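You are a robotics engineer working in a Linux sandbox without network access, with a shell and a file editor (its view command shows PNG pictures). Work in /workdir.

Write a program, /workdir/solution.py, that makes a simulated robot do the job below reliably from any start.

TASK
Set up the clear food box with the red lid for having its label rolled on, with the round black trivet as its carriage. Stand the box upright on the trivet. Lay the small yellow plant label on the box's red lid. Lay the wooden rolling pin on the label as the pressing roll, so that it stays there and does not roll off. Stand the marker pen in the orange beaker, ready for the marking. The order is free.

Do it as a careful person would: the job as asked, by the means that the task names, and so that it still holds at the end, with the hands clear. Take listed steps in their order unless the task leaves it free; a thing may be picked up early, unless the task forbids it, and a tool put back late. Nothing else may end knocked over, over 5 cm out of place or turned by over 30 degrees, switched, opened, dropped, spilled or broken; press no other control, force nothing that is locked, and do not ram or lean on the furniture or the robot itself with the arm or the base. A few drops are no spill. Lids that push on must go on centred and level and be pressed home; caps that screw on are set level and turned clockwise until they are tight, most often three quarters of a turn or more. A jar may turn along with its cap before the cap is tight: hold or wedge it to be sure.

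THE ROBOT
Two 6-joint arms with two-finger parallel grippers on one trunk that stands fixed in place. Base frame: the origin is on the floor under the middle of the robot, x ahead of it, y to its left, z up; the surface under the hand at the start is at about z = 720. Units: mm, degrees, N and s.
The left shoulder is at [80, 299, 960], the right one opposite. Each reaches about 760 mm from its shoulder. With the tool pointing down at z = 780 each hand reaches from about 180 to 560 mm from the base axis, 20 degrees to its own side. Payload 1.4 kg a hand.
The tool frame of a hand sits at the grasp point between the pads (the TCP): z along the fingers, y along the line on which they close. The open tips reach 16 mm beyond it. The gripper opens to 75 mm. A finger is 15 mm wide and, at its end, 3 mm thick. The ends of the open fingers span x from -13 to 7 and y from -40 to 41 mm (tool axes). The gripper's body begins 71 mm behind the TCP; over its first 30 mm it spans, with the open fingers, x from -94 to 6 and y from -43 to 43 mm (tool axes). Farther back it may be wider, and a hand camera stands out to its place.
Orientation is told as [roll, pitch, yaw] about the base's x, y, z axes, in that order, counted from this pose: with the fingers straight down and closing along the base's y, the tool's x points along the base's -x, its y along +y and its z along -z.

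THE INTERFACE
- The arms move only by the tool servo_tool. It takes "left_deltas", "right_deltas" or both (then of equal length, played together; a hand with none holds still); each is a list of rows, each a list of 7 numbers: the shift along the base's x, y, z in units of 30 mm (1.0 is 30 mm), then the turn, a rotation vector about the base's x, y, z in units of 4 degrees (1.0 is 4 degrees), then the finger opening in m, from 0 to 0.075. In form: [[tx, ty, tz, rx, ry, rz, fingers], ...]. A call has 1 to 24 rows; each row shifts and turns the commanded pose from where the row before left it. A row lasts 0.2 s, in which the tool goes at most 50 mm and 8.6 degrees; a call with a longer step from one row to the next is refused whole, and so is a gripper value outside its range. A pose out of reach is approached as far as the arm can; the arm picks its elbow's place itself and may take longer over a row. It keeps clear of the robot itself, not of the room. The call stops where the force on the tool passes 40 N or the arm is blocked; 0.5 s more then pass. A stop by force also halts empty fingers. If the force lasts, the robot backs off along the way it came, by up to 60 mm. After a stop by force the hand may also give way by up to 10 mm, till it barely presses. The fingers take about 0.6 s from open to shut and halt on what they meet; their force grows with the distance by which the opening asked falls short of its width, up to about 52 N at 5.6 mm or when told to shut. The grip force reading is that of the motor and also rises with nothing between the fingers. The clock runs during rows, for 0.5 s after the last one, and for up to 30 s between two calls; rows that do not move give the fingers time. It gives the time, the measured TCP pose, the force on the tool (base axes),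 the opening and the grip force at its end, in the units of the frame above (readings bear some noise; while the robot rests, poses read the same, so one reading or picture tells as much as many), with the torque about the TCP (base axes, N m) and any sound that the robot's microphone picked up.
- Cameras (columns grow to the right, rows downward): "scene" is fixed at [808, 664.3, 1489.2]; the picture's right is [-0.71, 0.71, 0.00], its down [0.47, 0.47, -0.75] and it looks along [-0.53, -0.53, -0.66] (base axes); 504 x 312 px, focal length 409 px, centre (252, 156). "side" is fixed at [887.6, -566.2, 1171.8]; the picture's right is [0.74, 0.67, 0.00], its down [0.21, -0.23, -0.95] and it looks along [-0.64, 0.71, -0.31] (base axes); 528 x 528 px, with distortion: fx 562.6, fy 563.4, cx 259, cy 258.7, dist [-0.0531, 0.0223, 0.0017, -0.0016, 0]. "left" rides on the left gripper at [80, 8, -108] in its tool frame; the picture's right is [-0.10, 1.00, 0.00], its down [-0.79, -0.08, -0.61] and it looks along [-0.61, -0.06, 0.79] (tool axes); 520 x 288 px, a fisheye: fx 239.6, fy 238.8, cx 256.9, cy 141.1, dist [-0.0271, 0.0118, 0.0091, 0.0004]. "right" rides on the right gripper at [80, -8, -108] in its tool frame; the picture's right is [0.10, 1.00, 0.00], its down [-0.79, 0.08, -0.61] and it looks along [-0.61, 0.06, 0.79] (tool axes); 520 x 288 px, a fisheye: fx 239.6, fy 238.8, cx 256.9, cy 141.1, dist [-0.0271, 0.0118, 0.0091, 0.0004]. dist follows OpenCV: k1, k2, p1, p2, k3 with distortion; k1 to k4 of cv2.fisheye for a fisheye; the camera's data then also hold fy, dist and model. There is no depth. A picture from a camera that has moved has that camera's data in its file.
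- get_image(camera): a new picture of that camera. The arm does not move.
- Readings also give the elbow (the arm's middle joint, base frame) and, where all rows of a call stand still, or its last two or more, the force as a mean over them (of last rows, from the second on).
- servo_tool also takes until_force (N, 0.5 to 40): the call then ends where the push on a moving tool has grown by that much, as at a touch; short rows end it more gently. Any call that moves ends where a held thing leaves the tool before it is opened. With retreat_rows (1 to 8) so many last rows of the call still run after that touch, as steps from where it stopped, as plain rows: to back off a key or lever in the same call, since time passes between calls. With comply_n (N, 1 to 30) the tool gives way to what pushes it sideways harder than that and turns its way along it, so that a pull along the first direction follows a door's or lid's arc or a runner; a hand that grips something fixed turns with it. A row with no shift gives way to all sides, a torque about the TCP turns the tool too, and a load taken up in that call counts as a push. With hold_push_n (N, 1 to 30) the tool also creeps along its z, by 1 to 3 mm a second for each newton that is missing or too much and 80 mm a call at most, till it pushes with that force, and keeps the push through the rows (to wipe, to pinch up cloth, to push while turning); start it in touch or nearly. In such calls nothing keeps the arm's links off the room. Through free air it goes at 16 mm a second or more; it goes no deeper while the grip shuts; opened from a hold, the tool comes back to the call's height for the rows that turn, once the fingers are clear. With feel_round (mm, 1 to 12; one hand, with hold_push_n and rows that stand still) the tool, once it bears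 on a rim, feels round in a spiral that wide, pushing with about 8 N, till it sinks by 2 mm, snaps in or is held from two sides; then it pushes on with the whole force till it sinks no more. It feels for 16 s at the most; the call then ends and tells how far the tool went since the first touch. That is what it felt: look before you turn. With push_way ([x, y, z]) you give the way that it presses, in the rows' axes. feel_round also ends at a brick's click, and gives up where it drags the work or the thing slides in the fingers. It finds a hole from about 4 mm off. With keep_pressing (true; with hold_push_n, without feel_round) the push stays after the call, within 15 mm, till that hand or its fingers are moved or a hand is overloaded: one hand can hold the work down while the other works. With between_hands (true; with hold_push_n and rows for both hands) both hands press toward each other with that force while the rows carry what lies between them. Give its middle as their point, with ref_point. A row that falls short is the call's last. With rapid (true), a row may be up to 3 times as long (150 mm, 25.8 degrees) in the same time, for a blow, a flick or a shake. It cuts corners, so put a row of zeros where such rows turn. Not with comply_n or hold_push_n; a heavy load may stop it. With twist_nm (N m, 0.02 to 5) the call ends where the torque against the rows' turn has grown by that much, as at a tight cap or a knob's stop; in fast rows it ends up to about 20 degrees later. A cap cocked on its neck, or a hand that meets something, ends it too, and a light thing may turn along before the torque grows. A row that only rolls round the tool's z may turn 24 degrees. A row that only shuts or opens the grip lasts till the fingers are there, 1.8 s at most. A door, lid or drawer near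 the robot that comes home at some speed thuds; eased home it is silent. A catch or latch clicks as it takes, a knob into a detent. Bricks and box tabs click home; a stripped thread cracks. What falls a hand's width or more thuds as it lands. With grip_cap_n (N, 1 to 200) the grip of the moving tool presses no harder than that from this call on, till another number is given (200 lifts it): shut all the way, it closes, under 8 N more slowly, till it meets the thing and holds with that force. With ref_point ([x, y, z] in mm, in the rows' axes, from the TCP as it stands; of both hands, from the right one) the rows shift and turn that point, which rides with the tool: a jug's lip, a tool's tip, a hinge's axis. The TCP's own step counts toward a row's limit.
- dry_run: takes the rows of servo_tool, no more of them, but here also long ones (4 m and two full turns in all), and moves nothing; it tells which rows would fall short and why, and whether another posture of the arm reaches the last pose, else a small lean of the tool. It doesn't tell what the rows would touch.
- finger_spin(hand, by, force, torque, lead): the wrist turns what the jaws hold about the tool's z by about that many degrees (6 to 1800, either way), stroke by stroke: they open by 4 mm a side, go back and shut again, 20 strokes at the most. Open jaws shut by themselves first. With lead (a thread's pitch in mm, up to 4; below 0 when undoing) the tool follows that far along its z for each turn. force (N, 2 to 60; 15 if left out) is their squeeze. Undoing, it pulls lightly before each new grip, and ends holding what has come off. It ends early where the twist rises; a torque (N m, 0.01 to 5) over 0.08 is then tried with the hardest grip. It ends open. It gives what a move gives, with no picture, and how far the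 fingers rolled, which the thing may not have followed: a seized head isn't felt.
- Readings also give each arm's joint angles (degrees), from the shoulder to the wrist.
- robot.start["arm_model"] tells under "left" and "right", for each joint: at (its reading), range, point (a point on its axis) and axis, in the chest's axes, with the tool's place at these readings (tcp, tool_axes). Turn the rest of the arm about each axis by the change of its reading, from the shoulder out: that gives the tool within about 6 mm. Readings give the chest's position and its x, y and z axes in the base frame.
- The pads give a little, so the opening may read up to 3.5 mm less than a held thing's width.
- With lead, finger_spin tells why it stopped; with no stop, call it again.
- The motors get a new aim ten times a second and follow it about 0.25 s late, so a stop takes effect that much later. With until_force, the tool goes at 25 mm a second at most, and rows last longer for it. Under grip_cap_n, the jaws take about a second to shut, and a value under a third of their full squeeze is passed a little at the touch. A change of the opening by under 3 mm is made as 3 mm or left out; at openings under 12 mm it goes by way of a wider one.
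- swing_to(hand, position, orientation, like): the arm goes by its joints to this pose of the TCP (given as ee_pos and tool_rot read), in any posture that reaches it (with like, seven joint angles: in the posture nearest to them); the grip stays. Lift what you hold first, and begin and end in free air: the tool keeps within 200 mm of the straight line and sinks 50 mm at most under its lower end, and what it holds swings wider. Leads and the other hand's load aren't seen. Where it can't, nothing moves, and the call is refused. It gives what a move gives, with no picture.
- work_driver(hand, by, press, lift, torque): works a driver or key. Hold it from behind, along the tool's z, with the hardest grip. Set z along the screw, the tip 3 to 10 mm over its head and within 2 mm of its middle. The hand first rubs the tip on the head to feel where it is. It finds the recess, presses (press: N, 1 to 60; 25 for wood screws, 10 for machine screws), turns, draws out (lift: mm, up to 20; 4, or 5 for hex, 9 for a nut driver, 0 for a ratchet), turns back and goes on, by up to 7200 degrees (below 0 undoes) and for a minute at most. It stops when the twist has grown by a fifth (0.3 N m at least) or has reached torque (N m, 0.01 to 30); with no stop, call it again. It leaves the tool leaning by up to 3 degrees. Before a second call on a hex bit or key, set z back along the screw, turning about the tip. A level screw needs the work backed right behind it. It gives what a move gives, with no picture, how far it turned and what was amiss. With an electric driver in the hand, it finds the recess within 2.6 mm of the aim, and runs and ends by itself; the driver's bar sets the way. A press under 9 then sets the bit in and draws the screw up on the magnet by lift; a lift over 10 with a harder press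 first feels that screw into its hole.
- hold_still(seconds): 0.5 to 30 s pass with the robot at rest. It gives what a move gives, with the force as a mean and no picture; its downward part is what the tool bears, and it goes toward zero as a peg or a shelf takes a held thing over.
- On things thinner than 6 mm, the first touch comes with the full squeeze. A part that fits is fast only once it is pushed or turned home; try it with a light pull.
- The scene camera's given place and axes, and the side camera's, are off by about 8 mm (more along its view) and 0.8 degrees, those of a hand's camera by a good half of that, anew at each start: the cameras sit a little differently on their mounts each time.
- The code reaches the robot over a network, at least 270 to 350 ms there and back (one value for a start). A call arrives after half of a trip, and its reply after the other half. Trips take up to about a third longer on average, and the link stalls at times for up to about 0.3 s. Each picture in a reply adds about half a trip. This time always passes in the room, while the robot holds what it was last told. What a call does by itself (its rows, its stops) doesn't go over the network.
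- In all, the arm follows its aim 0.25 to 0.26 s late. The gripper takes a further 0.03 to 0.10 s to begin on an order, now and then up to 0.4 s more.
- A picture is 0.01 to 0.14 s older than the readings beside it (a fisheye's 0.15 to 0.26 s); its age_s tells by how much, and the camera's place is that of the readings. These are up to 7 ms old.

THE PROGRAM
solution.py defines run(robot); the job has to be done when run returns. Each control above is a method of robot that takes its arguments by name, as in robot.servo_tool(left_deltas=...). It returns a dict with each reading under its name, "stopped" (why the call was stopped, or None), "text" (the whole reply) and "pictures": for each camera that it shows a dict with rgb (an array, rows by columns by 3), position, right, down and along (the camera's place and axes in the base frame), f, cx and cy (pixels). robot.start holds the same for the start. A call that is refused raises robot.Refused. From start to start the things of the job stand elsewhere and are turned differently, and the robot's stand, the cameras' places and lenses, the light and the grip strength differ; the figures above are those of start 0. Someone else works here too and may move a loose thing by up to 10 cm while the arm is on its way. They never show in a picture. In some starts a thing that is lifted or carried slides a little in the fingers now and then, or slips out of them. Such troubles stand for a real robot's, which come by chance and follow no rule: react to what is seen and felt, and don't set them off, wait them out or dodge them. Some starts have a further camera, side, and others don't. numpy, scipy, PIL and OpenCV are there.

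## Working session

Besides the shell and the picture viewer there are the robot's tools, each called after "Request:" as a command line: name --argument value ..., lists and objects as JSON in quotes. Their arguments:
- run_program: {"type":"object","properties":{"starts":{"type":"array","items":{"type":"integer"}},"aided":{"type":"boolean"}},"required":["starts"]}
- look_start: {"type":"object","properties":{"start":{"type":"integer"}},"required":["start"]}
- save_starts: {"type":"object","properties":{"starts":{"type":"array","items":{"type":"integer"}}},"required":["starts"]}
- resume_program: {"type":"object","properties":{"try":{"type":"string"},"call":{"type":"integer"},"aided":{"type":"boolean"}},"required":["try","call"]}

Start 0 reads:
clock: 0.0
left_ee_pos: [304.2, 286.7, 1026.2]
left_tool_rot: [-0.4, 0.3, 0.0]
left_ft_force: [-1.1, 0.2, 0.1]
left_ft_torque: [-0.01, 0.0, 0.01]
left_finger_gap: 74.9
left_grip_force: 0.1
left_joint angles: [2.4, 4.5, 0.0, 89.4, 86.3, 89.6, 2.4]
left_elbow: [101.0, 297.9, 1223.2]
right_ee_pos: [397.6, -299.9, 884.5]
right_tool_rot: [0.6, -0.1, 0.0]
right_ft_force: [0.0, -0.1, 0.8]
right_ft_torque: [0.01, 0.0, 0.0]
right_finger_gap: 74.9
right_grip_force: 0.1
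right_joint angles: [-0.3, 26.8, 0.0, 93.3, 59.8, 89.4, -0.3]
right_elbow: [198.9, -301.1, 1196.2]
chest position: [0.0, -0.1, 960.1]
chest axes: [[1.0, 0.0, 0.0], [0.0, 1.0, 0.0], [0.0, 0.0, 1.0]]
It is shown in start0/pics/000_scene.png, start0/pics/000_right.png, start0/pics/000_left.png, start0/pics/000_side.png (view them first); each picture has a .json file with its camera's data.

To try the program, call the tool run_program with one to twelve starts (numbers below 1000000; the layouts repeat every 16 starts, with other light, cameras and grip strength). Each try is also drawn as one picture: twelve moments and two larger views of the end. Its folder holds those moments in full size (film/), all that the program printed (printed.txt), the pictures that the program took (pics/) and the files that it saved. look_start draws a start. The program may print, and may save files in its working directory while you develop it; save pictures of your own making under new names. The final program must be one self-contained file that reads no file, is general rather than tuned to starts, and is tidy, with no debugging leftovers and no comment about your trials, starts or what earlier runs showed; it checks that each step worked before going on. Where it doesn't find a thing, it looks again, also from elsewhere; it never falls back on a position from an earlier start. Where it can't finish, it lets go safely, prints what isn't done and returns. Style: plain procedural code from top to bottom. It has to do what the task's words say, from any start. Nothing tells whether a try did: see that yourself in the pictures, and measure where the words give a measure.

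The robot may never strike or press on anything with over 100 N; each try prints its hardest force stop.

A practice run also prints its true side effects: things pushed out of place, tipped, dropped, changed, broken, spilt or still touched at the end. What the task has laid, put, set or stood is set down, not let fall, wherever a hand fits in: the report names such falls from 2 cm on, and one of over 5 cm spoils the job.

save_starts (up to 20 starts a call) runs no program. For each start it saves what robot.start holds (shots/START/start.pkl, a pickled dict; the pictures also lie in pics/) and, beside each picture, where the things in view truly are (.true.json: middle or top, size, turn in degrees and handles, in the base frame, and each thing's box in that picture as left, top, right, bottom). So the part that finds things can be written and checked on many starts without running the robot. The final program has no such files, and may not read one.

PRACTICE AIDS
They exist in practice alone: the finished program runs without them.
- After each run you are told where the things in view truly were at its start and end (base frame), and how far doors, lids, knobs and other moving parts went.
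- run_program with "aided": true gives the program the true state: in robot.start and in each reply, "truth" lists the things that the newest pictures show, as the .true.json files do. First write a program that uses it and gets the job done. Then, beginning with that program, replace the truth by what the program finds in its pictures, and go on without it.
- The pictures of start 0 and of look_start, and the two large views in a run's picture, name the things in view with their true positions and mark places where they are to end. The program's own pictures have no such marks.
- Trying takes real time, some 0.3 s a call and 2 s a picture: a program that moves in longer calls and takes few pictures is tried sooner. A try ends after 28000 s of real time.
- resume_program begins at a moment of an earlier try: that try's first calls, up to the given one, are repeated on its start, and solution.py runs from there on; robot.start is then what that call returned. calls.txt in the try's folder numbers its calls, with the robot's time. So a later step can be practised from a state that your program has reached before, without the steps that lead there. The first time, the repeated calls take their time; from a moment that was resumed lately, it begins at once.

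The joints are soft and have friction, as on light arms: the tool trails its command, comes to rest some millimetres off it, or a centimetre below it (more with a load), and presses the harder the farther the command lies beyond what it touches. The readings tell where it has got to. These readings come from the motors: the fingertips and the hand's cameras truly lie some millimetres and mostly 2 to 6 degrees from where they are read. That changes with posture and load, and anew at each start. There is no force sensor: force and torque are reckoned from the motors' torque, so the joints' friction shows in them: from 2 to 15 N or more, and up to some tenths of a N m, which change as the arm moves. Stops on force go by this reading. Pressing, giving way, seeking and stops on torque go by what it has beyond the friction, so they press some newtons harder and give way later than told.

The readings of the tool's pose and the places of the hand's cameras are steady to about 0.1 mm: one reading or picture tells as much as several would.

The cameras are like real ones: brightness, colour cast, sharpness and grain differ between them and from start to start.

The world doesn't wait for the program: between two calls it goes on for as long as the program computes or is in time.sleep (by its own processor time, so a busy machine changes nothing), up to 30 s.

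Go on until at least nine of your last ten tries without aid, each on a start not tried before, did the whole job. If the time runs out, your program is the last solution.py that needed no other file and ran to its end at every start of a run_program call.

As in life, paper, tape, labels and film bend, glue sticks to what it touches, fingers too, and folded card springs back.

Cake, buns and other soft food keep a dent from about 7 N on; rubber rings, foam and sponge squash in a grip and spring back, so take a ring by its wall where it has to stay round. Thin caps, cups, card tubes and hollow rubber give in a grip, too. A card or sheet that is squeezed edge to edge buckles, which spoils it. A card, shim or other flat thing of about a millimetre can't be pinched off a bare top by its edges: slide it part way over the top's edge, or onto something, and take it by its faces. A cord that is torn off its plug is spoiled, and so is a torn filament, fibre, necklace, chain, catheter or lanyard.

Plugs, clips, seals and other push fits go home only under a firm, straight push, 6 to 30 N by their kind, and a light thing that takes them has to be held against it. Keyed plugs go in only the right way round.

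```bash
cd /workdir; ls -laR . | head -50; for f in start0/pics/*.json; do echo $f; cat $f; echo; done; nproc; free -g; python3 -c "import cv2, scipy, numpy, sys; print(cv2.__version__, scipy.__version__, numpy.__version__, sys.version)"; pip list 2>/dev/null
```

```text
.:
total 16
drwxr-xr-x  4 agent agent 4096 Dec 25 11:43 .
drwxr-xr-x 22 root  root  4096 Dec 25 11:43 ..
drwxr-xr-x  2 agent agent 4096 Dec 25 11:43 pics
drwxr-xr-x  3 agent agent 4096 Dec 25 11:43 start0

./pics:
total 8
drwxr-xr-x 2 agent agent 4096 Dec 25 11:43 .
drwxr-xr-x 4 agent agent 4096 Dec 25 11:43 ..

./start0:
total 12
drwxr-xr-x 3 agent agent 4096 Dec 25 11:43 .
drwxr-xr-x 4 agent agent 4096 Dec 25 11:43 ..
drwxr-xr-x 2 agent agent 4096 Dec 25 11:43 pics

./start0/pics:
total 1220
drwxr-xr-x 2 agent agent   4096 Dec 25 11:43 .
drwxr-xr-x 3 agent agent   4096 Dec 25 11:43 ..
-rw-r--r-- 1 agent agent    274 Jan  1  1970 000_left.json
-rw-r--r-- 1 agent agent 236729 Jan  1  1970 000_left.png
-rw-r--r-- 1 agent agent    271 Jan  1  1970 000_right.json
-rw-r--r-- 1 agent agent 242346 Jan  1  1970 000_right.png
-rw-r--r-- 1 agent agent    195 Jan  1  1970 000_scene.json
-rw-r--r-- 1 agent agent 329321 Jan  1  1970 000_scene.png
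-rw-r--r-- 1 agent agent    274 Jan  1  1970 000_side.json
-rw-r--r-- 1 agent agent 409042 Jan  1  1970 000_side.png
start0/pics/000_left.json
{"position": [225.5, 295.1, 1134.1], "right": [0.0972, 0.9952, -0.0086], "down": [0.7901, -0.0719, 0.6088], "along": [0.6053, -0.0659, -0.7933], "f": 239.6, "cx": 256.9, "cy": 141.1, "fy": 238.8, "dist": [-0.0271, 0.0118, 0.0091, 0.0004], "model": "fisheye", "age_s": 0.211}
start0/pics/000_right.json
{"position": [316.3, -307.7, 992.5], "right": [-0.0976, 0.9951, 0.0092], "down": [0.7859, 0.0714, 0.6142], "along": [0.6106, 0.0672, -0.7891], "f": 239.6, "cx": 256.9, "cy": 141.1, "fy": 238.8, "dist": [-0.0271, 0.0118, 0.0091, 0.0004], "model": "fisheye", "age_s": 0.23}
start0/pics/000_scene.json
{"position": [808.0, 664.3, 1489.2], "right": [-0.7065, 0.7077, 0.0], "down": [0.4658, 0.465, -0.7529], "along": [-0.5328, -0.5319, -0.6582], "f": 409.3, "cx": 252.0, "cy": 156.0, "age_s": 0.093}
start0/pics/000_side.json
{"position": [887.6, -566.2, 1171.8], "right": [0.7444, 0.6678, 0.0], "down": [0.2067, -0.2304, -0.9509], "along": [-0.635, 0.7078, -0.3095], "f": 562.6, "cx": 259.0, "cy": 258.7, "fy": 563.4, "dist": [-0.0531, 0.0223, 0.0017, -0.0016, 0], "model": "radial", "age_s": 0.088}
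2
               total        used        free      shared  buff/cache   available
Mem:               3           0           3           0           0           3
Swap:              0           0           0
4.12.0 1.16.1 2.3.5 3.13.15 (main, Aug  5 2026, 12:25:43) [GCC 15.3.0]
```

View /workdir/start0/pics/000_scene.png

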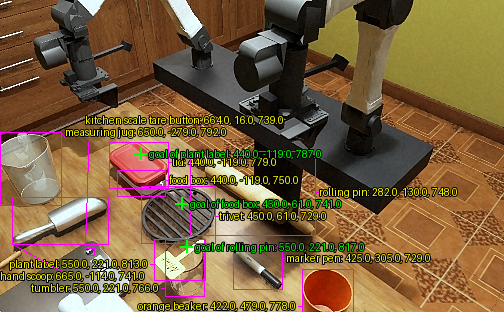

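View /workdir/start0/pics/000_right.png

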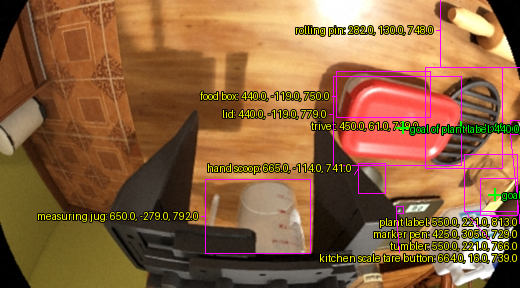

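View /workdir/start0/pics/000_left.png

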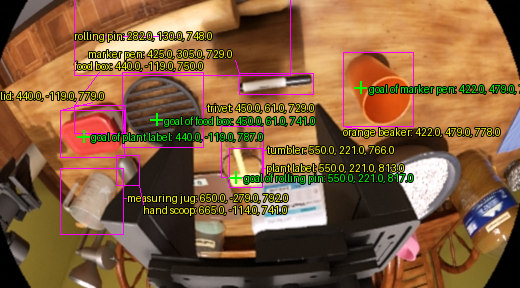

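View /workdir/start0/pics/000_side.png

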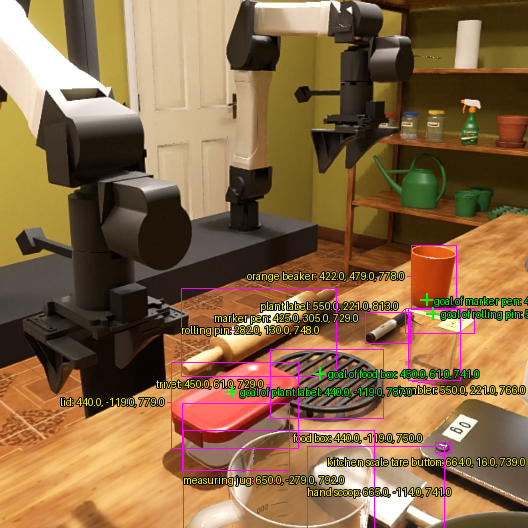

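Request:
save_starts --starts '[0,1,2,3,4,5,6,7,8,9,10,11,12,13,14,15]'

```text
shots/0: start.pkl, pics/000_scene.true.json, pics/000_right.true.json, pics/000_left.true.json, pics/000_side.true.json
shots/1: start.pkl, pics/000_scene.true.json, pics/000_right.true.json, pics/000_left.true.json, pics/000_side.true.json
shots/2: start.pkl, pics/000_scene.true.json, pics/000_right.true.json, pics/000_left.true.json, pics/000_side.true.json
shots/3: start.pkl, pics/000_scene.true.json, pics/000_right.true.json, pics/000_left.true.json, pics/000_side.true.json
shots/4: start.pkl, pics/000_scene.true.json, pics/000_right.true.json, pics/000_left.true.json, pics/000_side.true.json
shots/5: start.pkl, pics/000_scene.true.json, pics/000_right.true.json, pics/000_left.true.json, pics/000_side.true.json
shots/6: start.pkl, pics/000_scene.true.json, pics/000_right.true.json, pics/000_left.true.json, pics/000_side.true.json
shots/7: start.pkl, pics/000_scene.true.json, pics/000_right.true.json, pics/000_left.true.json, pics/000_side.true.json
shots/8: start.pkl, pics/000_scene.true.json, pics/000_right.true.json, pics/000_left.true.json, pics/000_side.true.json
shots/9: start.pkl, pics/000_scene.true.json, pics/000_right.true.json, pics/000_left.true.json, pics/000_side.true.json
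shots/10: start.pkl, pics/000_scene.true.json, pics/000_right.true.json, pics/000_left.true.json, pics/000_side.true.json
shots/11: start.pkl, pics/000_scene.true.json, pics/000_right.true.json, pics/000_left.true.json, pics/000_side.true.json
shots/12: start.pkl, pics/000_scene.true.json, pics/000_right.true.json, pics/000_left.true.json, pics/000_side.true.json
shots/13: start.pkl, pics/000_scene.true.json, pics/000_right.true.json, pics/000_left.true.json, pics/000_side.true.json
shots/14: start.pkl, pics/000_scene.true.json, pics/000_right.true.json, pics/000_left.true.json, pics/000_side.true.json
shots/15: start.pkl, pics/000_scene.true.json, pics/000_right.true.json, pics/000_left.true.json, pics/000_side.true.json
```

```bash
cd /workdir; ls shots/0 shots/0/pics; cat shots/0/pics/000_scene.true.json; echo; python3 -c "
import pickle
d=pickle.load(open('shots/0/start.pkl','rb'))
for k,v in d.items():
    if k=='pictures':
        for c,p in v.items(): print(c,{a:(b if a!='rgb' else b.shape) for a,b in p.items()})
    else: print(k,':',v)
"
```

```text
shots/0:
pics
start.pkl

shots/0/pics:
000_left.json
000_left.png
000_left.true.json
000_right.json
000_right.png
000_right.true.json
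000_scene.json
000_scene.png
000_scene.true.json
000_side.json
000_side.png
000_side.true.json
{"time_s": 0.0, "things": [{"name": "food box", "centre": [440.0, -119.0, 750.0], "size": [162.0, 90.0, 61.0], "yaw": -90.0, "tilt": 0, "foot_top_z": [720.0, 781.0], "box": [117, 170, 165, 196]}, {"name": "trivet", "centre": [450.0, 61.0, 729.0], "size": [180.0, 180.0, 18.0], "yaw": -90.0, "tilt": 0, "foot_top_z": [720.0, 738.0], "box": [141, 186, 215, 243]}, {"name": "plant label", "centre": [550.0, 221.0, 813.0], "size": [62.0, 105.0, 2.0], "yaw": -90.0, "tilt": 0, "foot_top_z": [812.0, 814.0], "box": [154, 239, 205, 280]}, {"name": "lid", "centre": [440.0, -119.0, 779.0], "size": [170.0, 98.0, 17.0], "yaw": -90.0, "tilt": 0, "foot_top_z": [771.0, 788.0], "box": [109, 142, 168, 188]}, {"name": "rolling pin", "centre": [282.0, 130.0, 748.0], "size": [420.0, 55.0, 55.0], "yaw": 93.0, "tilt": 0, "foot_top_z": [720.0, 775.0], "handles": [[289.0, -40.0, 748.0], [275.0, 300.0, 748.0]], "box": [190, 151, 315, 235]}, {"name": "marker pen", "centre": [425.0, 305.0, 729.0], "size": [135.0, 20.0, 18.0], "yaw": 90.0, "tilt": 0, "foot_top_z": [720.0, 738.0], "box": [233, 246, 282, 289]}, {"name": "orange beaker", "centre": [422.0, 479.0, 778.0], "size": [90.0, 88.0, 115.0], "yaw": -23.0, "tilt": 0, "foot_top_z": [720.0, 835.0], "box": [302, 269, 353, 312]}, {"name": "measuring jug", "centre": [650.0, -279.0, 792.0], "size": [173.0, 120.0, 145.0], "yaw": -110.0, "tilt": 0, "foot_top_z": [720.0, 865.0], "handles": [[623.0, -354.0, 800.0]], "box": [0, 132, 61, 205]}, {"name": "hand scoop", "centre": [665.0, -114.0, 741.0], "size": [219.0, 75.0, 41.0], "yaw": -4.0, "tilt": 0, "foot_top_z": [720.0, 761.0], "handles": [[730.0, -117.0, 745.0]], "box": [12, 197, 108, 244]}, {"name": "tumbler", "centre":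 [550.0, 221.0, 766.0], "size": [80.0, 78.0, 92.0], "yaw": -90.0, "tilt": 0, "foot_top_z": [720.0, 812.0], "box": [165, 239, 204, 296]}, {"name": "kitchen scale tare button", "centre": [664.0, 16.0, 739.0], "handles": [[664.0, 16.0, 741.0]], "moves": "slides", "axis": [0.0, 0.0, -1.0], "now": -0.0, "shut_open": [0.0, 2.0], "box": [85, 248, 94, 255]}]}
stopped : None
text : clock: 0.0
left_ee_pos: [304.2, 286.7, 1026.2]
left_tool_rot: [-0.4, 0.3, 0.0]
left_ft_force: [-1.1, 0.2, 0.1]
left_ft_torque: [-0.01, 0.0, 0.01]
left_finger_gap: 74.9
left_grip_force: 0.1
left_joint angles: [2.4, 4.5, 0.0, 89.4, 86.3, 89.6, 2.4]
left_elbow: [101.0, 297.9, 1223.2]
right_ee_pos: [397.6, -299.9, 884.5]
right_tool_rot: [0.6, -0.1, 0.0]
right_ft_force: [0.0, -0.1, 0.8]
right_ft_torque: [0.01, 0.0, 0.0]
right_finger_gap: 74.9
right_grip_force: 0.1
right_joint angles: [-0.3, 26.8, 0.0, 93.3, 59.8, 89.4, -0.3]
right_elbow: [198.9, -301.1, 1196.2]
chest position: [0.0, -0.1, 960.1]
chest axes: [[1.0, 0.0, 0.0], [0.0, 1.0, 0.0], [0.0, 0.0, 1.0]]
clock : 0.0
left_ee_pos : [304.2, 286.7, 1026.2]
left_tool_rot : [-0.4, 0.3, 0.0]
left_ft_force : [-1.1, 0.2, 0.1]
left_ft_torque : [-0.01, 0.0, 0.01]
left_finger_gap : 74.9
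left_grip_force : 0.1
left_joint angles : [2.4, 4.5, 0.0, 89.4, 86.3, 89.6, 2.4]
left_elbow : [101.0, 297.9, 1223.2]
right_ee_pos : [397.6, -299.9, 884.5]
right_tool_rot : [0.6, -0.1, 0.0]
right_ft_force : [0.0, -0.1, 0.8]
right_ft_torque : [0.01, 0.0, 0.0]
right_finger_gap : 74.9
right_grip_force : 0.1
right_joint angles : [-0.3, 26.8, 0.0, 93.3, 59.8, 89.4, -0.3]
right_elbow : [198.9, -301.1, 1196.2]
chest position : [0.0, -0.1, 960.1]
chest axes : [[1.0, 0.0, 0.0], [0.0, 1.0, 0.0], [0.0, 0.0, 1.0]]
scene {'position': array([ 808. ,  664.3, 1489.2]), 'right': array([-0.7065,  0.7077,  0.    ]), 'down': array([ 0.4658,  0.465 , -0.7529]), 'along': array([-0.5328, -0.5319, -0.6582]), 'f': 409.3, 'cx': 252.0, 'cy': 156.0, 'age_s': 0.093, 'rgb': (312, 504, 3)}
right {'position': array([ 316.3, -307.7,  992.5]), 'right': array([-0.0976,  0.9951,  0.0092]), 'down': array([0.7859, 0.0714, 0.6142]), 'along': array([ 0.6106,  0.0672, -0.7891]), 'f': 239.6, 'cx': 256.9, 'cy': 141.1, 'fy': 238.8, 'dist': array([-0.0271,  0.0118,  0.0091,  0.0004]), 'model': 'fisheye', 'age_s': 0.23, 'rgb': (288, 520, 3)}
left {'position': array([ 225.5,  295.1, 1134.1]), 'right': array([ 0.0972,  0.9952, -0.0086]), 'down': array([ 0.7901, -0.0719,  0.6088]), 'along': array([ 0.6053, -0.0659, -0.7933]), 'f': 239.6, 'cx': 256.9, 'cy': 141.1, 'fy': 238.8, 'dist': array([-0.0271,  0.0118,  0.0091,  0.0004]), 'model': 'fisheye', 'age_s': 0.211, 'rgb': (288, 520, 3)}
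side {'position': array([ 887.6, -566.2, 1171.8]), 'right': array([0.7444, 0.6678, 0.    ]), 'down': array([ 0.2067, -0.2304, -0.9509]), 'along': array([-0.635 ,  0.7078, -0.3095]), 'f': 562.6, 'cx': 259.0, 'cy': 258.7, 'fy': 563.4, 'dist': array([-0.0531,  0.0223,  0.0017, -0.0016,  0.    ]), 'model': 'radial', 'age_s': 0.088, 'rgb': (528, 528, 3)}
arm_model : {'left': {'at': [2.39, 4.54, 0.0, 89.43, 86.28, 89.62, 2.41], 'range': [[-148.0, 173.0], [-88.0, 118.0], [0.0, 0.0], [2.0, 175.0], [-88.0, 88.0], [2.0, 178.0], [-118.0, 118.0]], 'point': [[60.0, 300.0, -40.9], [80.0, 299.1, 0.0], [80.0, 299.1, 0.0], [100.9, 298.3, 263.2], [349.2, 287.9, 306.1], [388.4, 286.3, 231.9], [348.7, 287.7, 196.8]], 'axis': [[0.0, 0.0, -1.0], [0.0418, 0.9991, 0.0], [0.0, 0.0, 0.0], [0.0418, 0.9991, 0.0], [0.0418, 0.9991, 0.0], [0.9991, -0.0418, -0.0044], [0.0047, 0.0065, 1.0]], 'slides': [False, False, False, False, False, False, False], 'tcp': [304.1, 286.8, 66.0], 'tool_axes': [[-1.0, -0.0003, 0.0047], [-0.0003, 1.0, -0.0065], [-0.0047, -0.0065, -1.0]]}, 'right': {'at': [-0.25, 26.8, 0.0, 93.27, 59.81, 89.38, -0.27], 'range': [[-148.0, 173.0], [-88.0, 118.0], [0.0, 0.0], [2.0, 175.0], [-88.0, 88.0], [2.0, 178.0], [-118.0, 118.0]], 'point': [[60.0, -300.0, -40.9], [80.0, -300.1, 0.0], [80.0, -300.1, 0.0], [199.0, -300.6, 235.6], [441.1, -301.7, 164.8], [480.8, -301.9, 90.9], [441.3, -301.3, 55.5]], 'axis': [[0.0, 0.0, 1.0], [0.0044, 1.0, 0.0], [0.0, 0.0, 0.0], [0.0044, 1.0, 0.0], [0.0044, 1.0, 0.0], [-1.0, 0.0044, -0.002], [0.0021, 0.0109, -0.9999]], 'slides': [False, False, False, False, False, False, False], 'tcp': [397.6, -299.9, -75.6], 'tool_axes': [[-1.0, -0.0004, -0.0021], [-0.0004, 0.9999, 0.0109], [0.0021, 0.0109, -0.9999]]}}
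```

```bash
cd /workdir; cat > summ.py <<'E'
import json,glob,pickle,sys
for s in range(16):
    T={}
    for f in glob.glob(f'shots/{s}/pics/*.true.json'):
        for t in json.load(open(f))['things']: T[t['name']]=t
    d=pickle.load(open(f'shots/{s}/start.pkl','rb'))
    print('==',s,d['left_ee_pos'],d['right_ee_pos'],d['chest position'],list(d['pictures']), d['pictures']['scene']['position'],d['pictures']['scene']['rgb'].shape,d['pictures']['scene']['f'])
    for n,t in sorted(T.items()):
        print('   ',n,t['centre'],t.get('size'),t.get('yaw'),t.get('tilt'),t.get('foot_top_z'))
E
python3 summ.py
```

```text
== 0 [304.2, 286.7, 1026.2] [397.6, -299.9, 884.5] [0.0, -0.1, 960.1] ['scene', 'right', 'left', 'side'] [ 808.   664.3 1489.2] (312, 504, 3) 409.3
    food box [440.0, -119.0, 750.0] [162.0, 90.0, 61.0] -90.0 0 [720.0, 781.0]
    hand scoop [665.0, -114.0, 741.0] [219.0, 75.0, 41.0] -4.0 0 [720.0, 761.0]
    kitchen scale tare button [664.0, 16.0, 739.0] None None None None
    lid [440.0, -119.0, 779.0] [170.0, 98.0, 17.0] -90.0 0 [771.0, 788.0]
    marker pen [425.0, 305.0, 729.0] [135.0, 20.0, 18.0] 90.0 0 [720.0, 738.0]
    measuring jug [650.0, -279.0, 792.0] [173.0, 120.0, 145.0] -110.0 0 [720.0, 865.0]
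    orange beaker [422.0, 479.0, 778.0] [90.0, 88.0, 115.0] -23.0 0 [720.0, 835.0]
    plant label [550.0, 221.0, 813.0] [62.0, 105.0, 2.0] -90.0 0 [812.0, 814.0]
    rolling pin [282.0, 130.0, 748.0] [420.0, 55.0, 55.0] 93.0 0 [720.0, 775.0]
    trivet [450.0, 61.0, 729.0] [180.0, 180.0, 18.0] -90.0 0 [720.0, 738.0]
    tumbler [550.0, 221.0, 766.0] [80.0, 78.0, 92.0] -90.0 0 [720.0, 812.0]
== 1 [289.6, 163.7, 1026.4] [267.3, -453.5, 1025.3] [0.2, 0.0, 959.9] ['scene', 'right', 'left', 'side'] [ 916.  -285.3 1671.9] (312, 504, 3) 362.9
    food box [490.0, -222.0, 750.0] [162.0, 90.0, 61.0] -90.0 0 [720.0, 781.0]
    lid [490.0, -222.0, 779.0] [170.0, 98.0, 17.0] -90.0 0 [771.0, 788.0]
    marker pen [361.0, 196.0, 729.0] [135.0, 20.0, 18.0] 59.0 0 [720.0, 738.0]
    orange beaker [527.0, 321.0, 778.0] [90.0, 88.0, 115.0] -53.0 0 [720.0, 835.0]
    plant label [600.0, 118.0, 813.0] [62.0, 105.0, 2.0] -90.0 0 [812.0, 814.0]
    rolling pin [387.0, -118.0, 748.0] [420.0, 55.0, 55.0] 88.0 0 [720.0, 775.0]
    trivet [545.0, -37.0, 729.0] [180.0, 180.0, 18.0] 1.0 0 [720.0, 738.0]
    tumbler [600.0, 118.0, 766.0] [80.0, 78.0, 92.0] -90.0 0 [720.0, 812.0]
== 2 [299.0, 145.1, 1027.2] [281.2, -437.8, 1024.2] [0.1, -0.3, 960.2] ['scene', 'right', 'left', 'side'] [1012.3 -525.1 1430.5] (312, 504, 3) 401.2
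    food box [490.0, -192.0, 750.0] [162.0, 90.0, 61.0] -90.0 0 [720.0, 781.0]
    lid [490.0, -192.0, 779.0] [170.0, 98.0, 17.0] -90.0 0 [771.0, 788.0]
    marker pen [477.0, 216.0, 729.0] [135.0, 20.0, 18.0] -138.0 0 [720.0, 738.0]
    orange beaker [514.0, 380.0, 778.0] [90.0, 88.0, 115.0] -119.0 0 [720.0, 835.0]
    plant label [600.0, 148.0, 813.0] [62.0, 105.0, 2.0] -90.0 0 [812.0, 814.0]
    rolling pin [350.0, -2.0, 748.0] [420.0, 55.0, 55.0] -90.0 0 [720.0, 775.0]
    trivet [500.0, -12.0, 729.0] [180.0, 180.0, 18.0] -90.0 0 [720.0, 738.0]
    tumbler [600.0, 148.0, 766.0] [80.0, 78.0, 92.0] -90.0 0 [720.0, 812.0]
== 3 [257.9, 90.7, 1027.2] [262.0, -461.3, 1023.5] [0.2, -0.0, 960.0] ['scene', 'right', 'left', 'side'] [1155.7 -180.8 1395.6] (312, 504, 3) 414.4
    food box [440.0, -252.0, 750.0] [162.0, 90.0, 61.0] -90.0 0 [720.0, 781.0]
    lid [440.0, -252.0, 779.0] [170.0, 98.0, 17.0] -90.0 0 [771.0, 788.0]
    marker pen [356.0, 202.0, 729.0] [135.0, 20.0, 18.0] -6.0 0 [720.0, 738.0]
    orange beaker [466.0, 344.0, 778.0] [90.0, 88.0, 115.0] 93.0 0 [720.0, 835.0]
    plant label [550.0, 88.0, 813.0] [62.0, 105.0, 2.0] -90.0 0 [812.0, 814.0]
    rolling pin [286.0, -141.0, 748.0] [420.0, 55.0, 55.0] -94.0 0 [720.0, 775.0]
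    trivet [450.0, -72.0, 729.0] [180.0, 180.0, 18.0] -90.0 0 [720.0, 738.0]
    tumbler [550.0, 88.0, 766.0] [80.0, 78.0, 92.0] -90.0 0 [720.0, 812.0]
== 4 [282.2, 180.4, 1026.4] [279.2, -438.3, 1024.1] [-0.1, -0.0, 960.0] ['scene', 'right', 'left', 'side'] [ 804.3  484.1 1652. ] (312, 504, 3) 385.5
    food box [490.0, -207.0, 750.0] [162.0, 90.0, 61.0] -90.0 0 [720.0, 781.0]
    lid [490.0, -207.0, 779.0] [170.0, 98.0, 17.0] -90.0 0 [771.0, 788.0]
    marker pen [439.0, 241.0, 729.0] [135.0, 20.0, 18.0] 105.0 0 [720.0, 738.0]
    orange beaker [508.0, 392.0, 778.0] [90.0, 88.0, 115.0] -123.0 0 [720.0, 835.0]
    plant label [600.0, 133.0, 813.0] [62.0, 105.0, 2.0] -90.0 0 [812.0, 814.0]
    rolling pin [350.0, -17.0, 748.0] [420.0, 55.0, 55.0] -90.0 0 [720.0, 775.0]
    trivet [500.0, -27.0, 729.0] [180.0, 180.0, 18.0] -90.0 0 [720.0, 738.0]
    tumbler [600.0, 133.0, 766.0] [80.0, 78.0, 92.0] -90.0 0 [720.0, 812.0]
== 5 [262.8, 76.4, 1026.3] [253.8, -469.2, 1025.6] [-0.1, -0.0, 959.9] ['scene', 'right', 'left', 'side'] [1122.   143.4 1420. ] (312, 504, 3) 428.6
    food box [490.0, -260.0, 750.0] [162.0, 90.0, 61.0] -90.0 0 [720.0, 781.0]
    lid [490.0, -260.0, 779.0] [170.0, 98.0, 17.0] -90.0 0 [771.0, 788.0]
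    marker pen [453.0, 126.0, 729.0] [135.0, 20.0, 18.0] -123.0 0 [720.0, 738.0]
    orange beaker [575.0, 210.0, 778.0] [90.0, 88.0, 115.0] -23.0 0 [720.0, 835.0]
    plant label [600.0, 80.0, 813.0] [62.0, 105.0, 2.0] -90.0 0 [812.0, 814.0]
    rolling pin [350.0, -70.0, 748.0] [420.0, 55.0, 55.0] -90.0 0 [720.0, 775.0]
    trivet [500.0, -80.0, 729.0] [180.0, 180.0, 18.0] -90.0 0 [720.0, 738.0]
    tumbler [600.0, 80.0, 766.0] [80.0, 78.0, 92.0] -90.0 0 [720.0, 812.0]
== 6 [319.1, 232.0, 1027.0] [397.3, -299.7, 884.5] [-0.1, -0.1, 960.1] ['scene', 'right', 'left', 'side'] [ 704.  -389.8 1563.9] (312, 504, 3) 301.9
    food box [440.0, -150.0, 750.0] [162.0, 90.0, 61.0] -90.0 0 [720.0, 781.0]
    hand scoop [665.0, -145.0, 741.0] [219.0, 75.0, 41.0] -4.0 0 [720.0, 761.0]
    kitchen scale tare button [664.0, -15.0, 739.0] None None None None
    lid [440.0, -150.0, 779.0] [170.0, 98.0, 17.0] -90.0 0 [771.0, 788.0]
    marker pen [398.0, 256.0, 729.0] [135.0, 20.0, 18.0] 51.0 0 [720.0, 738.0]
    measuring jug [650.0, -310.0, 792.0] [173.0, 120.0, 145.0] -110.0 0 [720.0, 865.0]
    orange beaker [413.0, 402.0, 778.0] [90.0, 88.0, 115.0] 139.0 0 [720.0, 835.0]
    plant label [550.0, 190.0, 813.0] [62.0, 105.0, 2.0] -90.0 0 [812.0, 814.0]
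    rolling pin [291.0, 47.0, 748.0] [420.0, 55.0, 55.0] -87.0 0 [720.0, 775.0]
    trivet [450.0, 30.0, 729.0] [180.0, 180.0, 18.0] -90.0 0 [720.0, 738.0]
    tumbler [550.0, 190.0, 766.0] [80.0, 78.0, 92.0] -90.0 0 [720.0, 812.0]
== 7 [251.7, 108.4, 1026.8] [264.4, -457.9, 1025.2] [-0.1, 0.1, 960.1] ['scene', 'right', 'left', 'side'] [1126.9 -447.4 1404.1] (312, 504, 3) 421.3
    food box [530.0, -240.0, 750.0] [162.0, 90.0, 61.0] -90.0 0 [720.0, 781.0]
    lid [530.0, -240.0, 779.0] [170.0, 98.0, 17.0] -90.0 0 [771.0, 788.0]
    marker pen [476.0, 182.0, 729.0] [135.0, 20.0, 18.0] 71.0 0 [720.0, 738.0]
    orange beaker [635.0, 212.0, 778.0] [90.0, 88.0, 115.0] 114.0 0 [720.0, 835.0]
    plant label [640.0, 100.0, 813.0] [62.0, 105.0, 2.0] -90.0 0 [812.0, 814.0]
    rolling pin [378.0, 22.0, 748.0] [420.0, 55.0, 55.0] -97.0 0 [720.0, 775.0]
    trivet [540.0, -60.0, 729.0] [180.0, 180.0, 18.0] -90.0 0 [720.0, 738.0]
== 8 [281.6, 177.5, 1026.9] [397.5, -299.4, 884.5] [0.0, -0.0, 960.1] ['scene', 'right', 'left', 'side'] [1121.3   68.9 1464.4] (312, 504, 3) 428.6
    food box [490.0, -176.0, 750.0] [162.0, 90.0, 61.0] -90.0 0 [720.0, 781.0]
    hand scoop [715.0, -171.0, 741.0] [219.0, 75.0, 41.0] -4.0 0 [720.0, 761.0]
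    kitchen scale tare button [714.0, -41.0, 739.0] None None None None
    lid [490.0, -176.0, 779.0] [170.0, 98.0, 17.0] -90.0 0 [771.0, 788.0]
    marker pen [455.0, 304.0, 729.0] [135.0, 20.0, 18.0] -116.0 0 [720.0, 738.0]
    measuring jug [700.0, -337.0, 792.0] [173.0, 120.0, 145.0] -110.0 0 [720.0, 865.0]
    orange beaker [638.0, 279.0, 778.0] [90.0, 88.0, 115.0] 176.0 0 [720.0, 835.0]
    plant label [600.0, 164.0, 813.0] [62.0, 105.0, 2.0] -90.0 0 [812.0, 814.0]
    rolling pin [350.0, 14.0, 748.0] [420.0, 55.0, 55.0] -90.0 0 [720.0, 775.0]
    trivet [500.0, 4.0, 729.0] [180.0, 180.0, 18.0] -90.0 0 [720.0, 738.0]
    tumbler [600.0, 164.0, 766.0] [80.0, 78.0, 92.0] -90.0 0 [720.0, 812.0]
== 9 [300.9, 256.7, 1026.2] [399.0, -302.8, 884.4] [0.1, -0.2, 959.9] ['scene', 'right', 'left', 'side'] [1315.2  477.7 1609.6] (312, 504, 3) 428.6
    food box [440.0, -147.0, 750.0] [162.0, 90.0, 61.0] -90.0 0 [720.0, 781.0]
    hand scoop [665.0, -142.0, 741.0] [219.0, 75.0, 41.0] -4.0 0 [720.0, 761.0]
    kitchen scale tare button [664.0, -12.0, 739.0] None None None None
    lid [440.0, -147.0, 779.0] [170.0, 98.0, 17.0] -90.0 0 [771.0, 788.0]
    marker pen [431.0, 263.0, 729.0] [135.0, 20.0, 18.0] 82.0 0 [720.0, 738.0]
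    measuring jug [650.0, -307.0, 792.0] [173.0, 120.0, 145.0] -110.0 0 [720.0, 865.0]
    orange beaker [457.0, 422.0, 778.0] [90.0, 88.0, 115.0] 93.0 0 [720.0, 835.0]
    plant label [550.0, 193.0, 813.0] [62.0, 105.0, 2.0] -90.0 0 [812.0, 814.0]
    rolling pin [294.0, 59.0, 748.0] [420.0, 55.0, 55.0] 89.0 0 [720.0, 775.0]
    trivet [453.0, 48.0, 729.0] [180.0, 180.0, 18.0] 1.0 0 [720.0, 738.0]
    tumbler [550.0, 193.0, 766.0] [80.0, 78.0, 92.0] -90.0 0 [720.0, 812.0]
== 10 [276.1, 190.3, 1026.2] [280.6, -437.7, 1024.2] [0.2, -0.0, 959.9] ['scene', 'right', 'left', 'side'] [1172.1  106.6 1520.1] (312, 504, 3) 428.6
    food box [540.0, -169.0, 750.0] [162.0, 90.0, 61.0] -90.0 0 [720.0, 781.0]
    lid [540.0, -169.0, 779.0] [170.0, 98.0, 17.0] -90.0 0 [771.0, 788.0]
    marker pen [495.0, 215.0, 729.0] [135.0, 20.0, 18.0] -70.0 0 [720.0, 738.0]
    orange beaker [628.0, 312.0, 778.0] [90.0, 88.0, 115.0] 64.0 0 [720.0, 835.0]
    plant label [650.0, 171.0, 813.0] [62.0, 105.0, 2.0] -90.0 0 [812.0, 814.0]
    rolling pin [381.0, -15.0, 748.0] [420.0, 55.0, 55.0] -93.0 0 [720.0, 775.0]
    trivet [541.0, 28.0, 729.0] [180.0, 180.0, 18.0] -89.0 0 [720.0, 738.0]
== 11 [306.1, 299.7, 1026.1] [244.3, -479.2, 1025.3] [-0.2, -0.1, 959.9] ['scene', 'right', 'left', 'side'] [1122.1 -121.9 1507.3] (312, 504, 3) 428.6
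    food box [473.0, -290.0, 750.0] [162.0, 90.0, 61.0] -90.0 0 [720.0, 781.0]
    lid [473.0, -290.0, 779.0] [170.0, 98.0, 17.0] -90.0 0 [771.0, 788.0]
    marker pen [407.0, 88.0, 729.0] [135.0, 20.0, 18.0] -111.0 0 [720.0, 738.0]
    orange beaker [438.0, 268.0, 778.0] [90.0, 88.0, 115.0] -154.0 0 [720.0, 835.0]
    plant label [583.0, 50.0, 813.0] [62.0, 105.0, 2.0] -90.0 0 [812.0, 814.0]
    rolling pin [333.0, -100.0, 748.0] [420.0, 55.0, 55.0] -90.0 0 [720.0, 775.0]
    trivet [483.0, -110.0, 729.0] [180.0, 180.0, 18.0] -90.0 0 [720.0, 738.0]
== 12 [299.9, 255.7, 1026.0] [396.6, -302.9, 884.4] [-0.0, -0.0, 959.8] ['scene', 'right', 'left', 'side'] [ 979.5  248.9 1499.9] (312, 504, 3) 421.8
    food box [440.0, -138.0, 750.0] [162.0, 90.0, 61.0] -90.0 0 [720.0, 781.0]
    hand scoop [665.0, -133.0, 741.0] [219.0, 75.0, 41.0] -4.0 0 [720.0, 761.0]
    lid [440.0, -138.0, 779.0] [170.0, 98.0, 17.0] -90.0 0 [771.0, 788.0]
    marker pen [423.0, 258.0, 729.0] [135.0, 20.0, 18.0] -13.0 0 [720.0, 738.0]
    measuring jug [650.0, -299.0, 792.0] [173.0, 120.0, 145.0] -110.0 0 [720.0, 865.0]
    orange beaker [450.0, 366.0, 778.0] [90.0, 88.0, 115.0] -131.0 0 [720.0, 835.0]
    plant label [550.0, 202.0, 813.0] [62.0, 105.0, 2.0] -90.0 0 [812.0, 814.0]
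    rolling pin [300.0, 52.0, 748.0] [420.0, 55.0, 55.0] -90.0 0 [720.0, 775.0]
    trivet [450.0, 42.0, 729.0] [180.0, 180.0, 18.0] -90.0 0 [720.0, 738.0]
    tumbler [550.0, 202.0, 766.0] [80.0, 78.0, 92.0] -90.0 0 [720.0, 812.0]
== 13 [298.9, 145.0, 1026.6] [280.1, -438.2, 1023.8] [-0.1, 0.0, 960.0] ['scene', 'right', 'left', 'side'] [ 910.7  466.2 1555.5] (312, 504, 3) 376.5
    food box [540.0, -186.0, 750.0] [162.0, 90.0, 61.0] -90.0 0 [720.0, 781.0]
    lid [540.0, -186.0, 779.0] [170.0, 98.0, 17.0] -90.0 0 [771.0, 788.0]
    marker pen [521.0, 251.0, 729.0] [135.0, 20.0, 18.0] -149.0 0 [720.0, 738.0]
    orange beaker [673.0, 272.0, 778.0] [90.0, 88.0, 115.0] 53.0 0 [720.0, 835.0]
    plant label [650.0, 154.0, 813.0] [62.0, 105.0, 2.0] -90.0 0 [812.0, 814.0]
    rolling pin [381.0, 75.0, 748.0] [420.0, 55.0, 55.0] 92.0 0 [720.0, 775.0]
    trivet [550.0, -6.0, 729.0] [180.0, 180.0, 18.0] -90.0 0 [720.0, 738.0]
    tumbler [650.0, 154.0, 766.0] [80.0, 78.0, 92.0] -90.0 0 [720.0, 812.0]
== 14 [279.1, 184.6, 1026.4] [397.3, -300.6, 884.4] [0.1, -0.1, 960.2] ['scene', 'right', 'left', 'side'] [ 891.7 -287.3 1497.1] (312, 504, 3) 364.5
    food box [440.0, -148.0, 750.0] [162.0, 90.0, 61.0] -90.0 0 [720.0, 781.0]
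    hand scoop [665.0, -143.0, 741.0] [219.0, 75.0, 41.0] -4.0 0 [720.0, 761.0]
    kitchen scale tare button [664.0, -13.0, 739.0] None None None None
    lid [440.0, -148.0, 779.0] [170.0, 98.0, 17.0] -90.0 0 [771.0, 788.0]
    marker pen [312.0, 235.0, 729.0] [135.0, 20.0, 18.0] 146.0 0 [720.0, 738.0]
    measuring jug [650.0, -308.0, 792.0] [173.0, 120.0, 145.0] -110.0 0 [720.0, 865.0]
    orange beaker [447.0, 361.0, 778.0] [90.0, 88.0, 115.0] 111.0 0 [720.0, 835.0]
    plant label [550.0, 192.0, 813.0] [62.0, 105.0, 2.0] -90.0 0 [812.0, 814.0]
    rolling pin [317.0, -49.0, 748.0] [420.0, 55.0, 55.0] -90.0 0 [720.0, 775.0]
    trivet [450.0, 32.0, 729.0] [180.0, 180.0, 18.0] -90.0 0 [720.0, 738.0]
    tumbler [550.0, 192.0, 766.0] [80.0, 78.0, 92.0] -90.0 0 [720.0, 812.0]
== 15 [279.8, 183.7, 1026.3] [279.0, -439.1, 1023.1] [0.2, -0.0, 960.0] ['scene', 'right', 'left', 'side'] [1038.6  503.9 1392.6] (312, 504, 3) 416.7
    food box [540.0, -177.0, 750.0] [162.0, 90.0, 61.0] -90.0 0 [720.0, 781.0]
    lid [540.0, -177.0, 779.0] [170.0, 98.0, 17.0] -90.0 0 [771.0, 788.0]
    marker pen [519.0, 210.0, 729.0] [135.0, 20.0, 18.0] 64.0 0 [720.0, 738.0]
    orange beaker [676.0, 283.0, 778.0] [90.0, 88.0, 115.0] 83.0 0 [720.0, 835.0]
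    plant label [650.0, 163.0, 813.0] [62.0, 105.0, 2.0] -90.0 0 [812.0, 814.0]
    rolling pin [385.0, 48.0, 748.0] [420.0, 55.0, 55.0] -94.0 0 [720.0, 775.0]
    trivet [550.0, 3.0, 729.0] [180.0, 180.0, 18.0] -90.0 0 [720.0, 738.0]
```

```bash
cd /workdir; cat > mont.py <<'E'
import sys,cv2,numpy as np
def mont(files,out,cols,scale=1.0,labels=None):
    ims=[cv2.imread(f) if isinstance(f,str) else f for f in files]
    ims=[cv2.resize(i,None,fx=scale,fy=scale,interpolation=cv2.INTER_CUBIC) for i in ims]
    h=max(i.shape[0] for i in ims);w=max(i.shape[1] for i in ims)
    rows=(len(ims)+cols-1)//cols
    M=np.zeros((rows*h,cols*w,3),np.uint8)
    for k,i in enumerate(ims):
        if labels: cv2.putText(i,str(labels[k]),(4,16),0,0.5,(0,255,255),1)
        M[k//cols*h:k//cols*h+i.shape[0],k%cols*w:k%cols*w+i.shape[1]]=i
    cv2.imwrite(out,M)
if __name__=='__main__':
    mont(sys.argv[4:],sys.argv[1],int(sys.argv[2]),float(sys.argv[3]),[ '/'.join(f.split('/')[-3:]) for f in sys.argv[4:]])
E
mkdir -p v; python3 mont.py v/a.png 3 1.0 shots/{0,1,2,3,4,5,6,7,8}/pics/000_scene.png; python3 mont.py v/b.png 3 1.0 shots/{9,10,11,12,13,14,15}/pics/000_scene.png
```

```text
(no output)
```

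View /workdir/v/a.png

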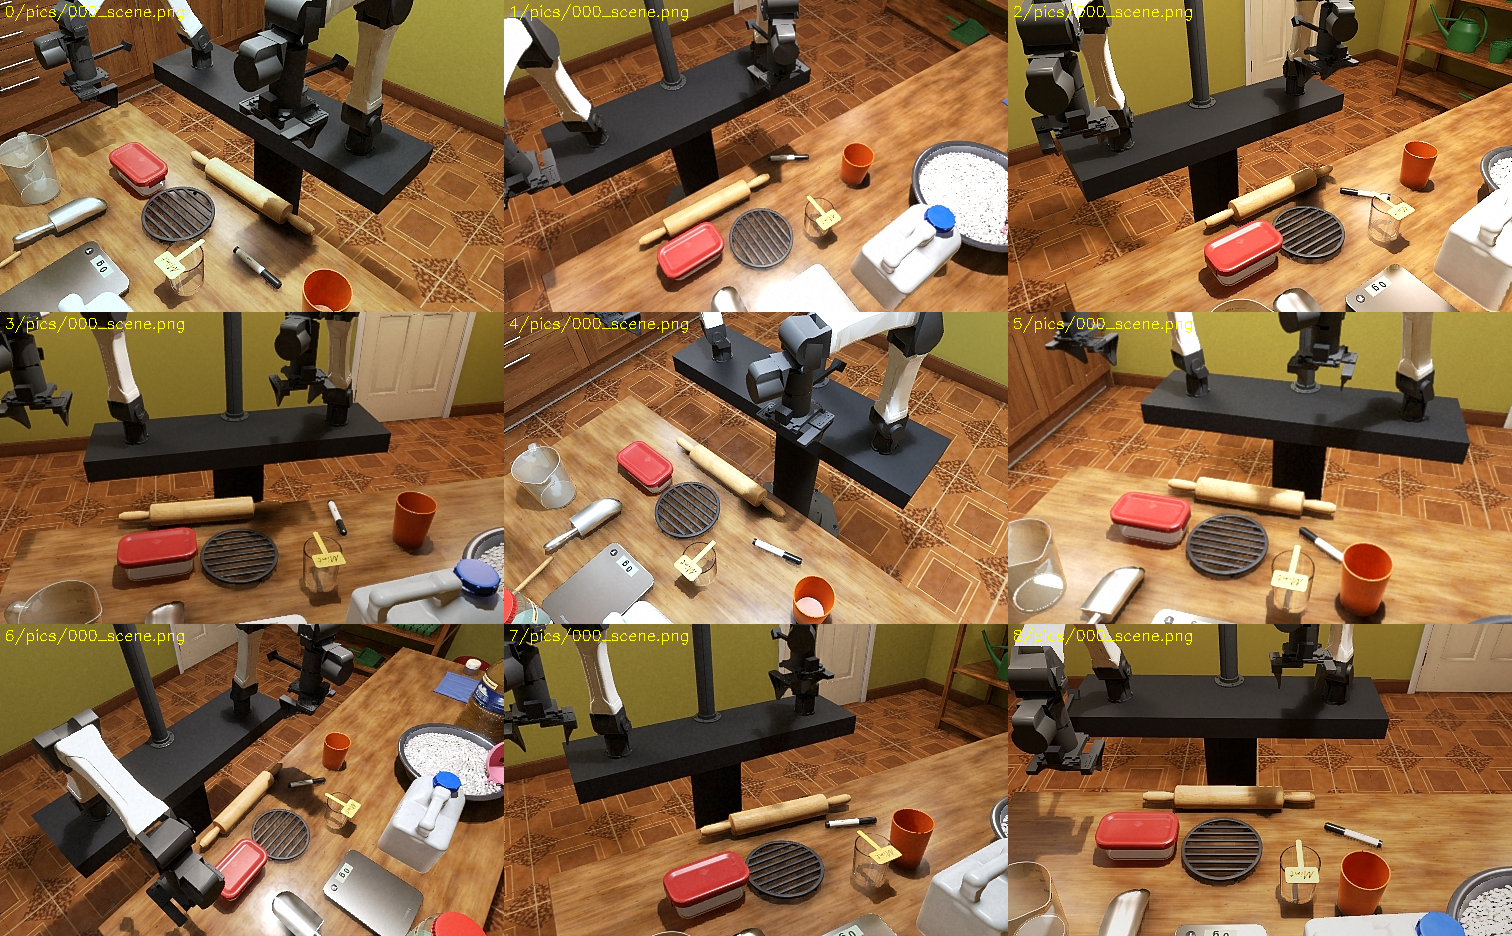

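View /workdir/v/b.png

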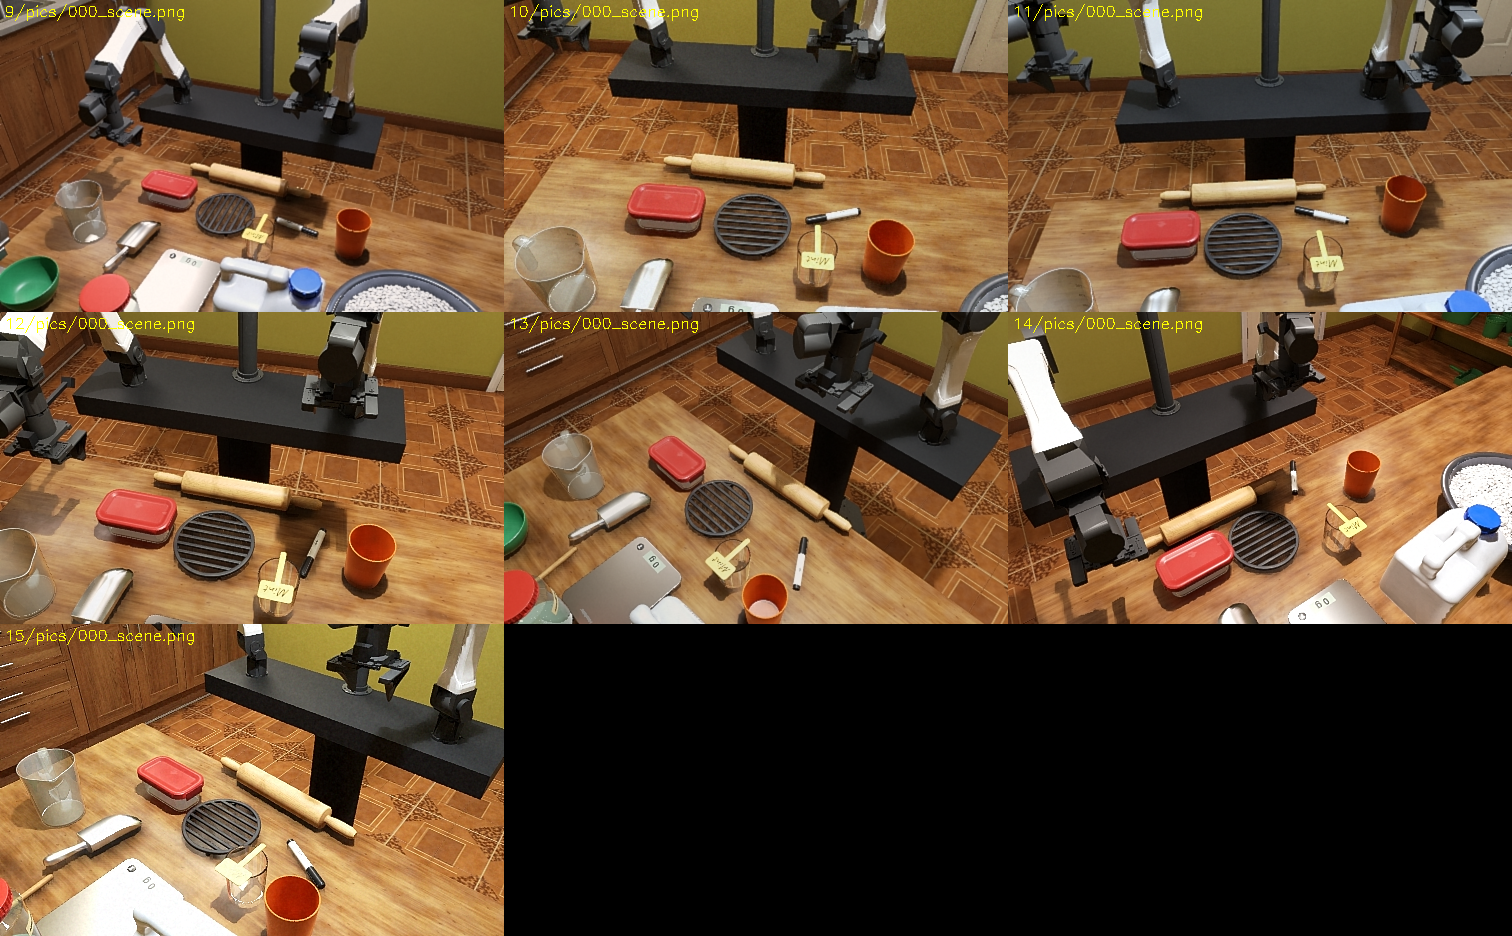

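```bash
cd /workdir; python3 mont.py v/a.png 3 1.0 shots/{0,1,2,3,4,5}/pics/000_left.png shots/{0,1,2,3,4,5}/pics/000_right.png; python3 mont.py v/b.png 3 1.0 shots/{0,1,2,3,4,5}/pics/000_side.png
```

```text
(no output)
```

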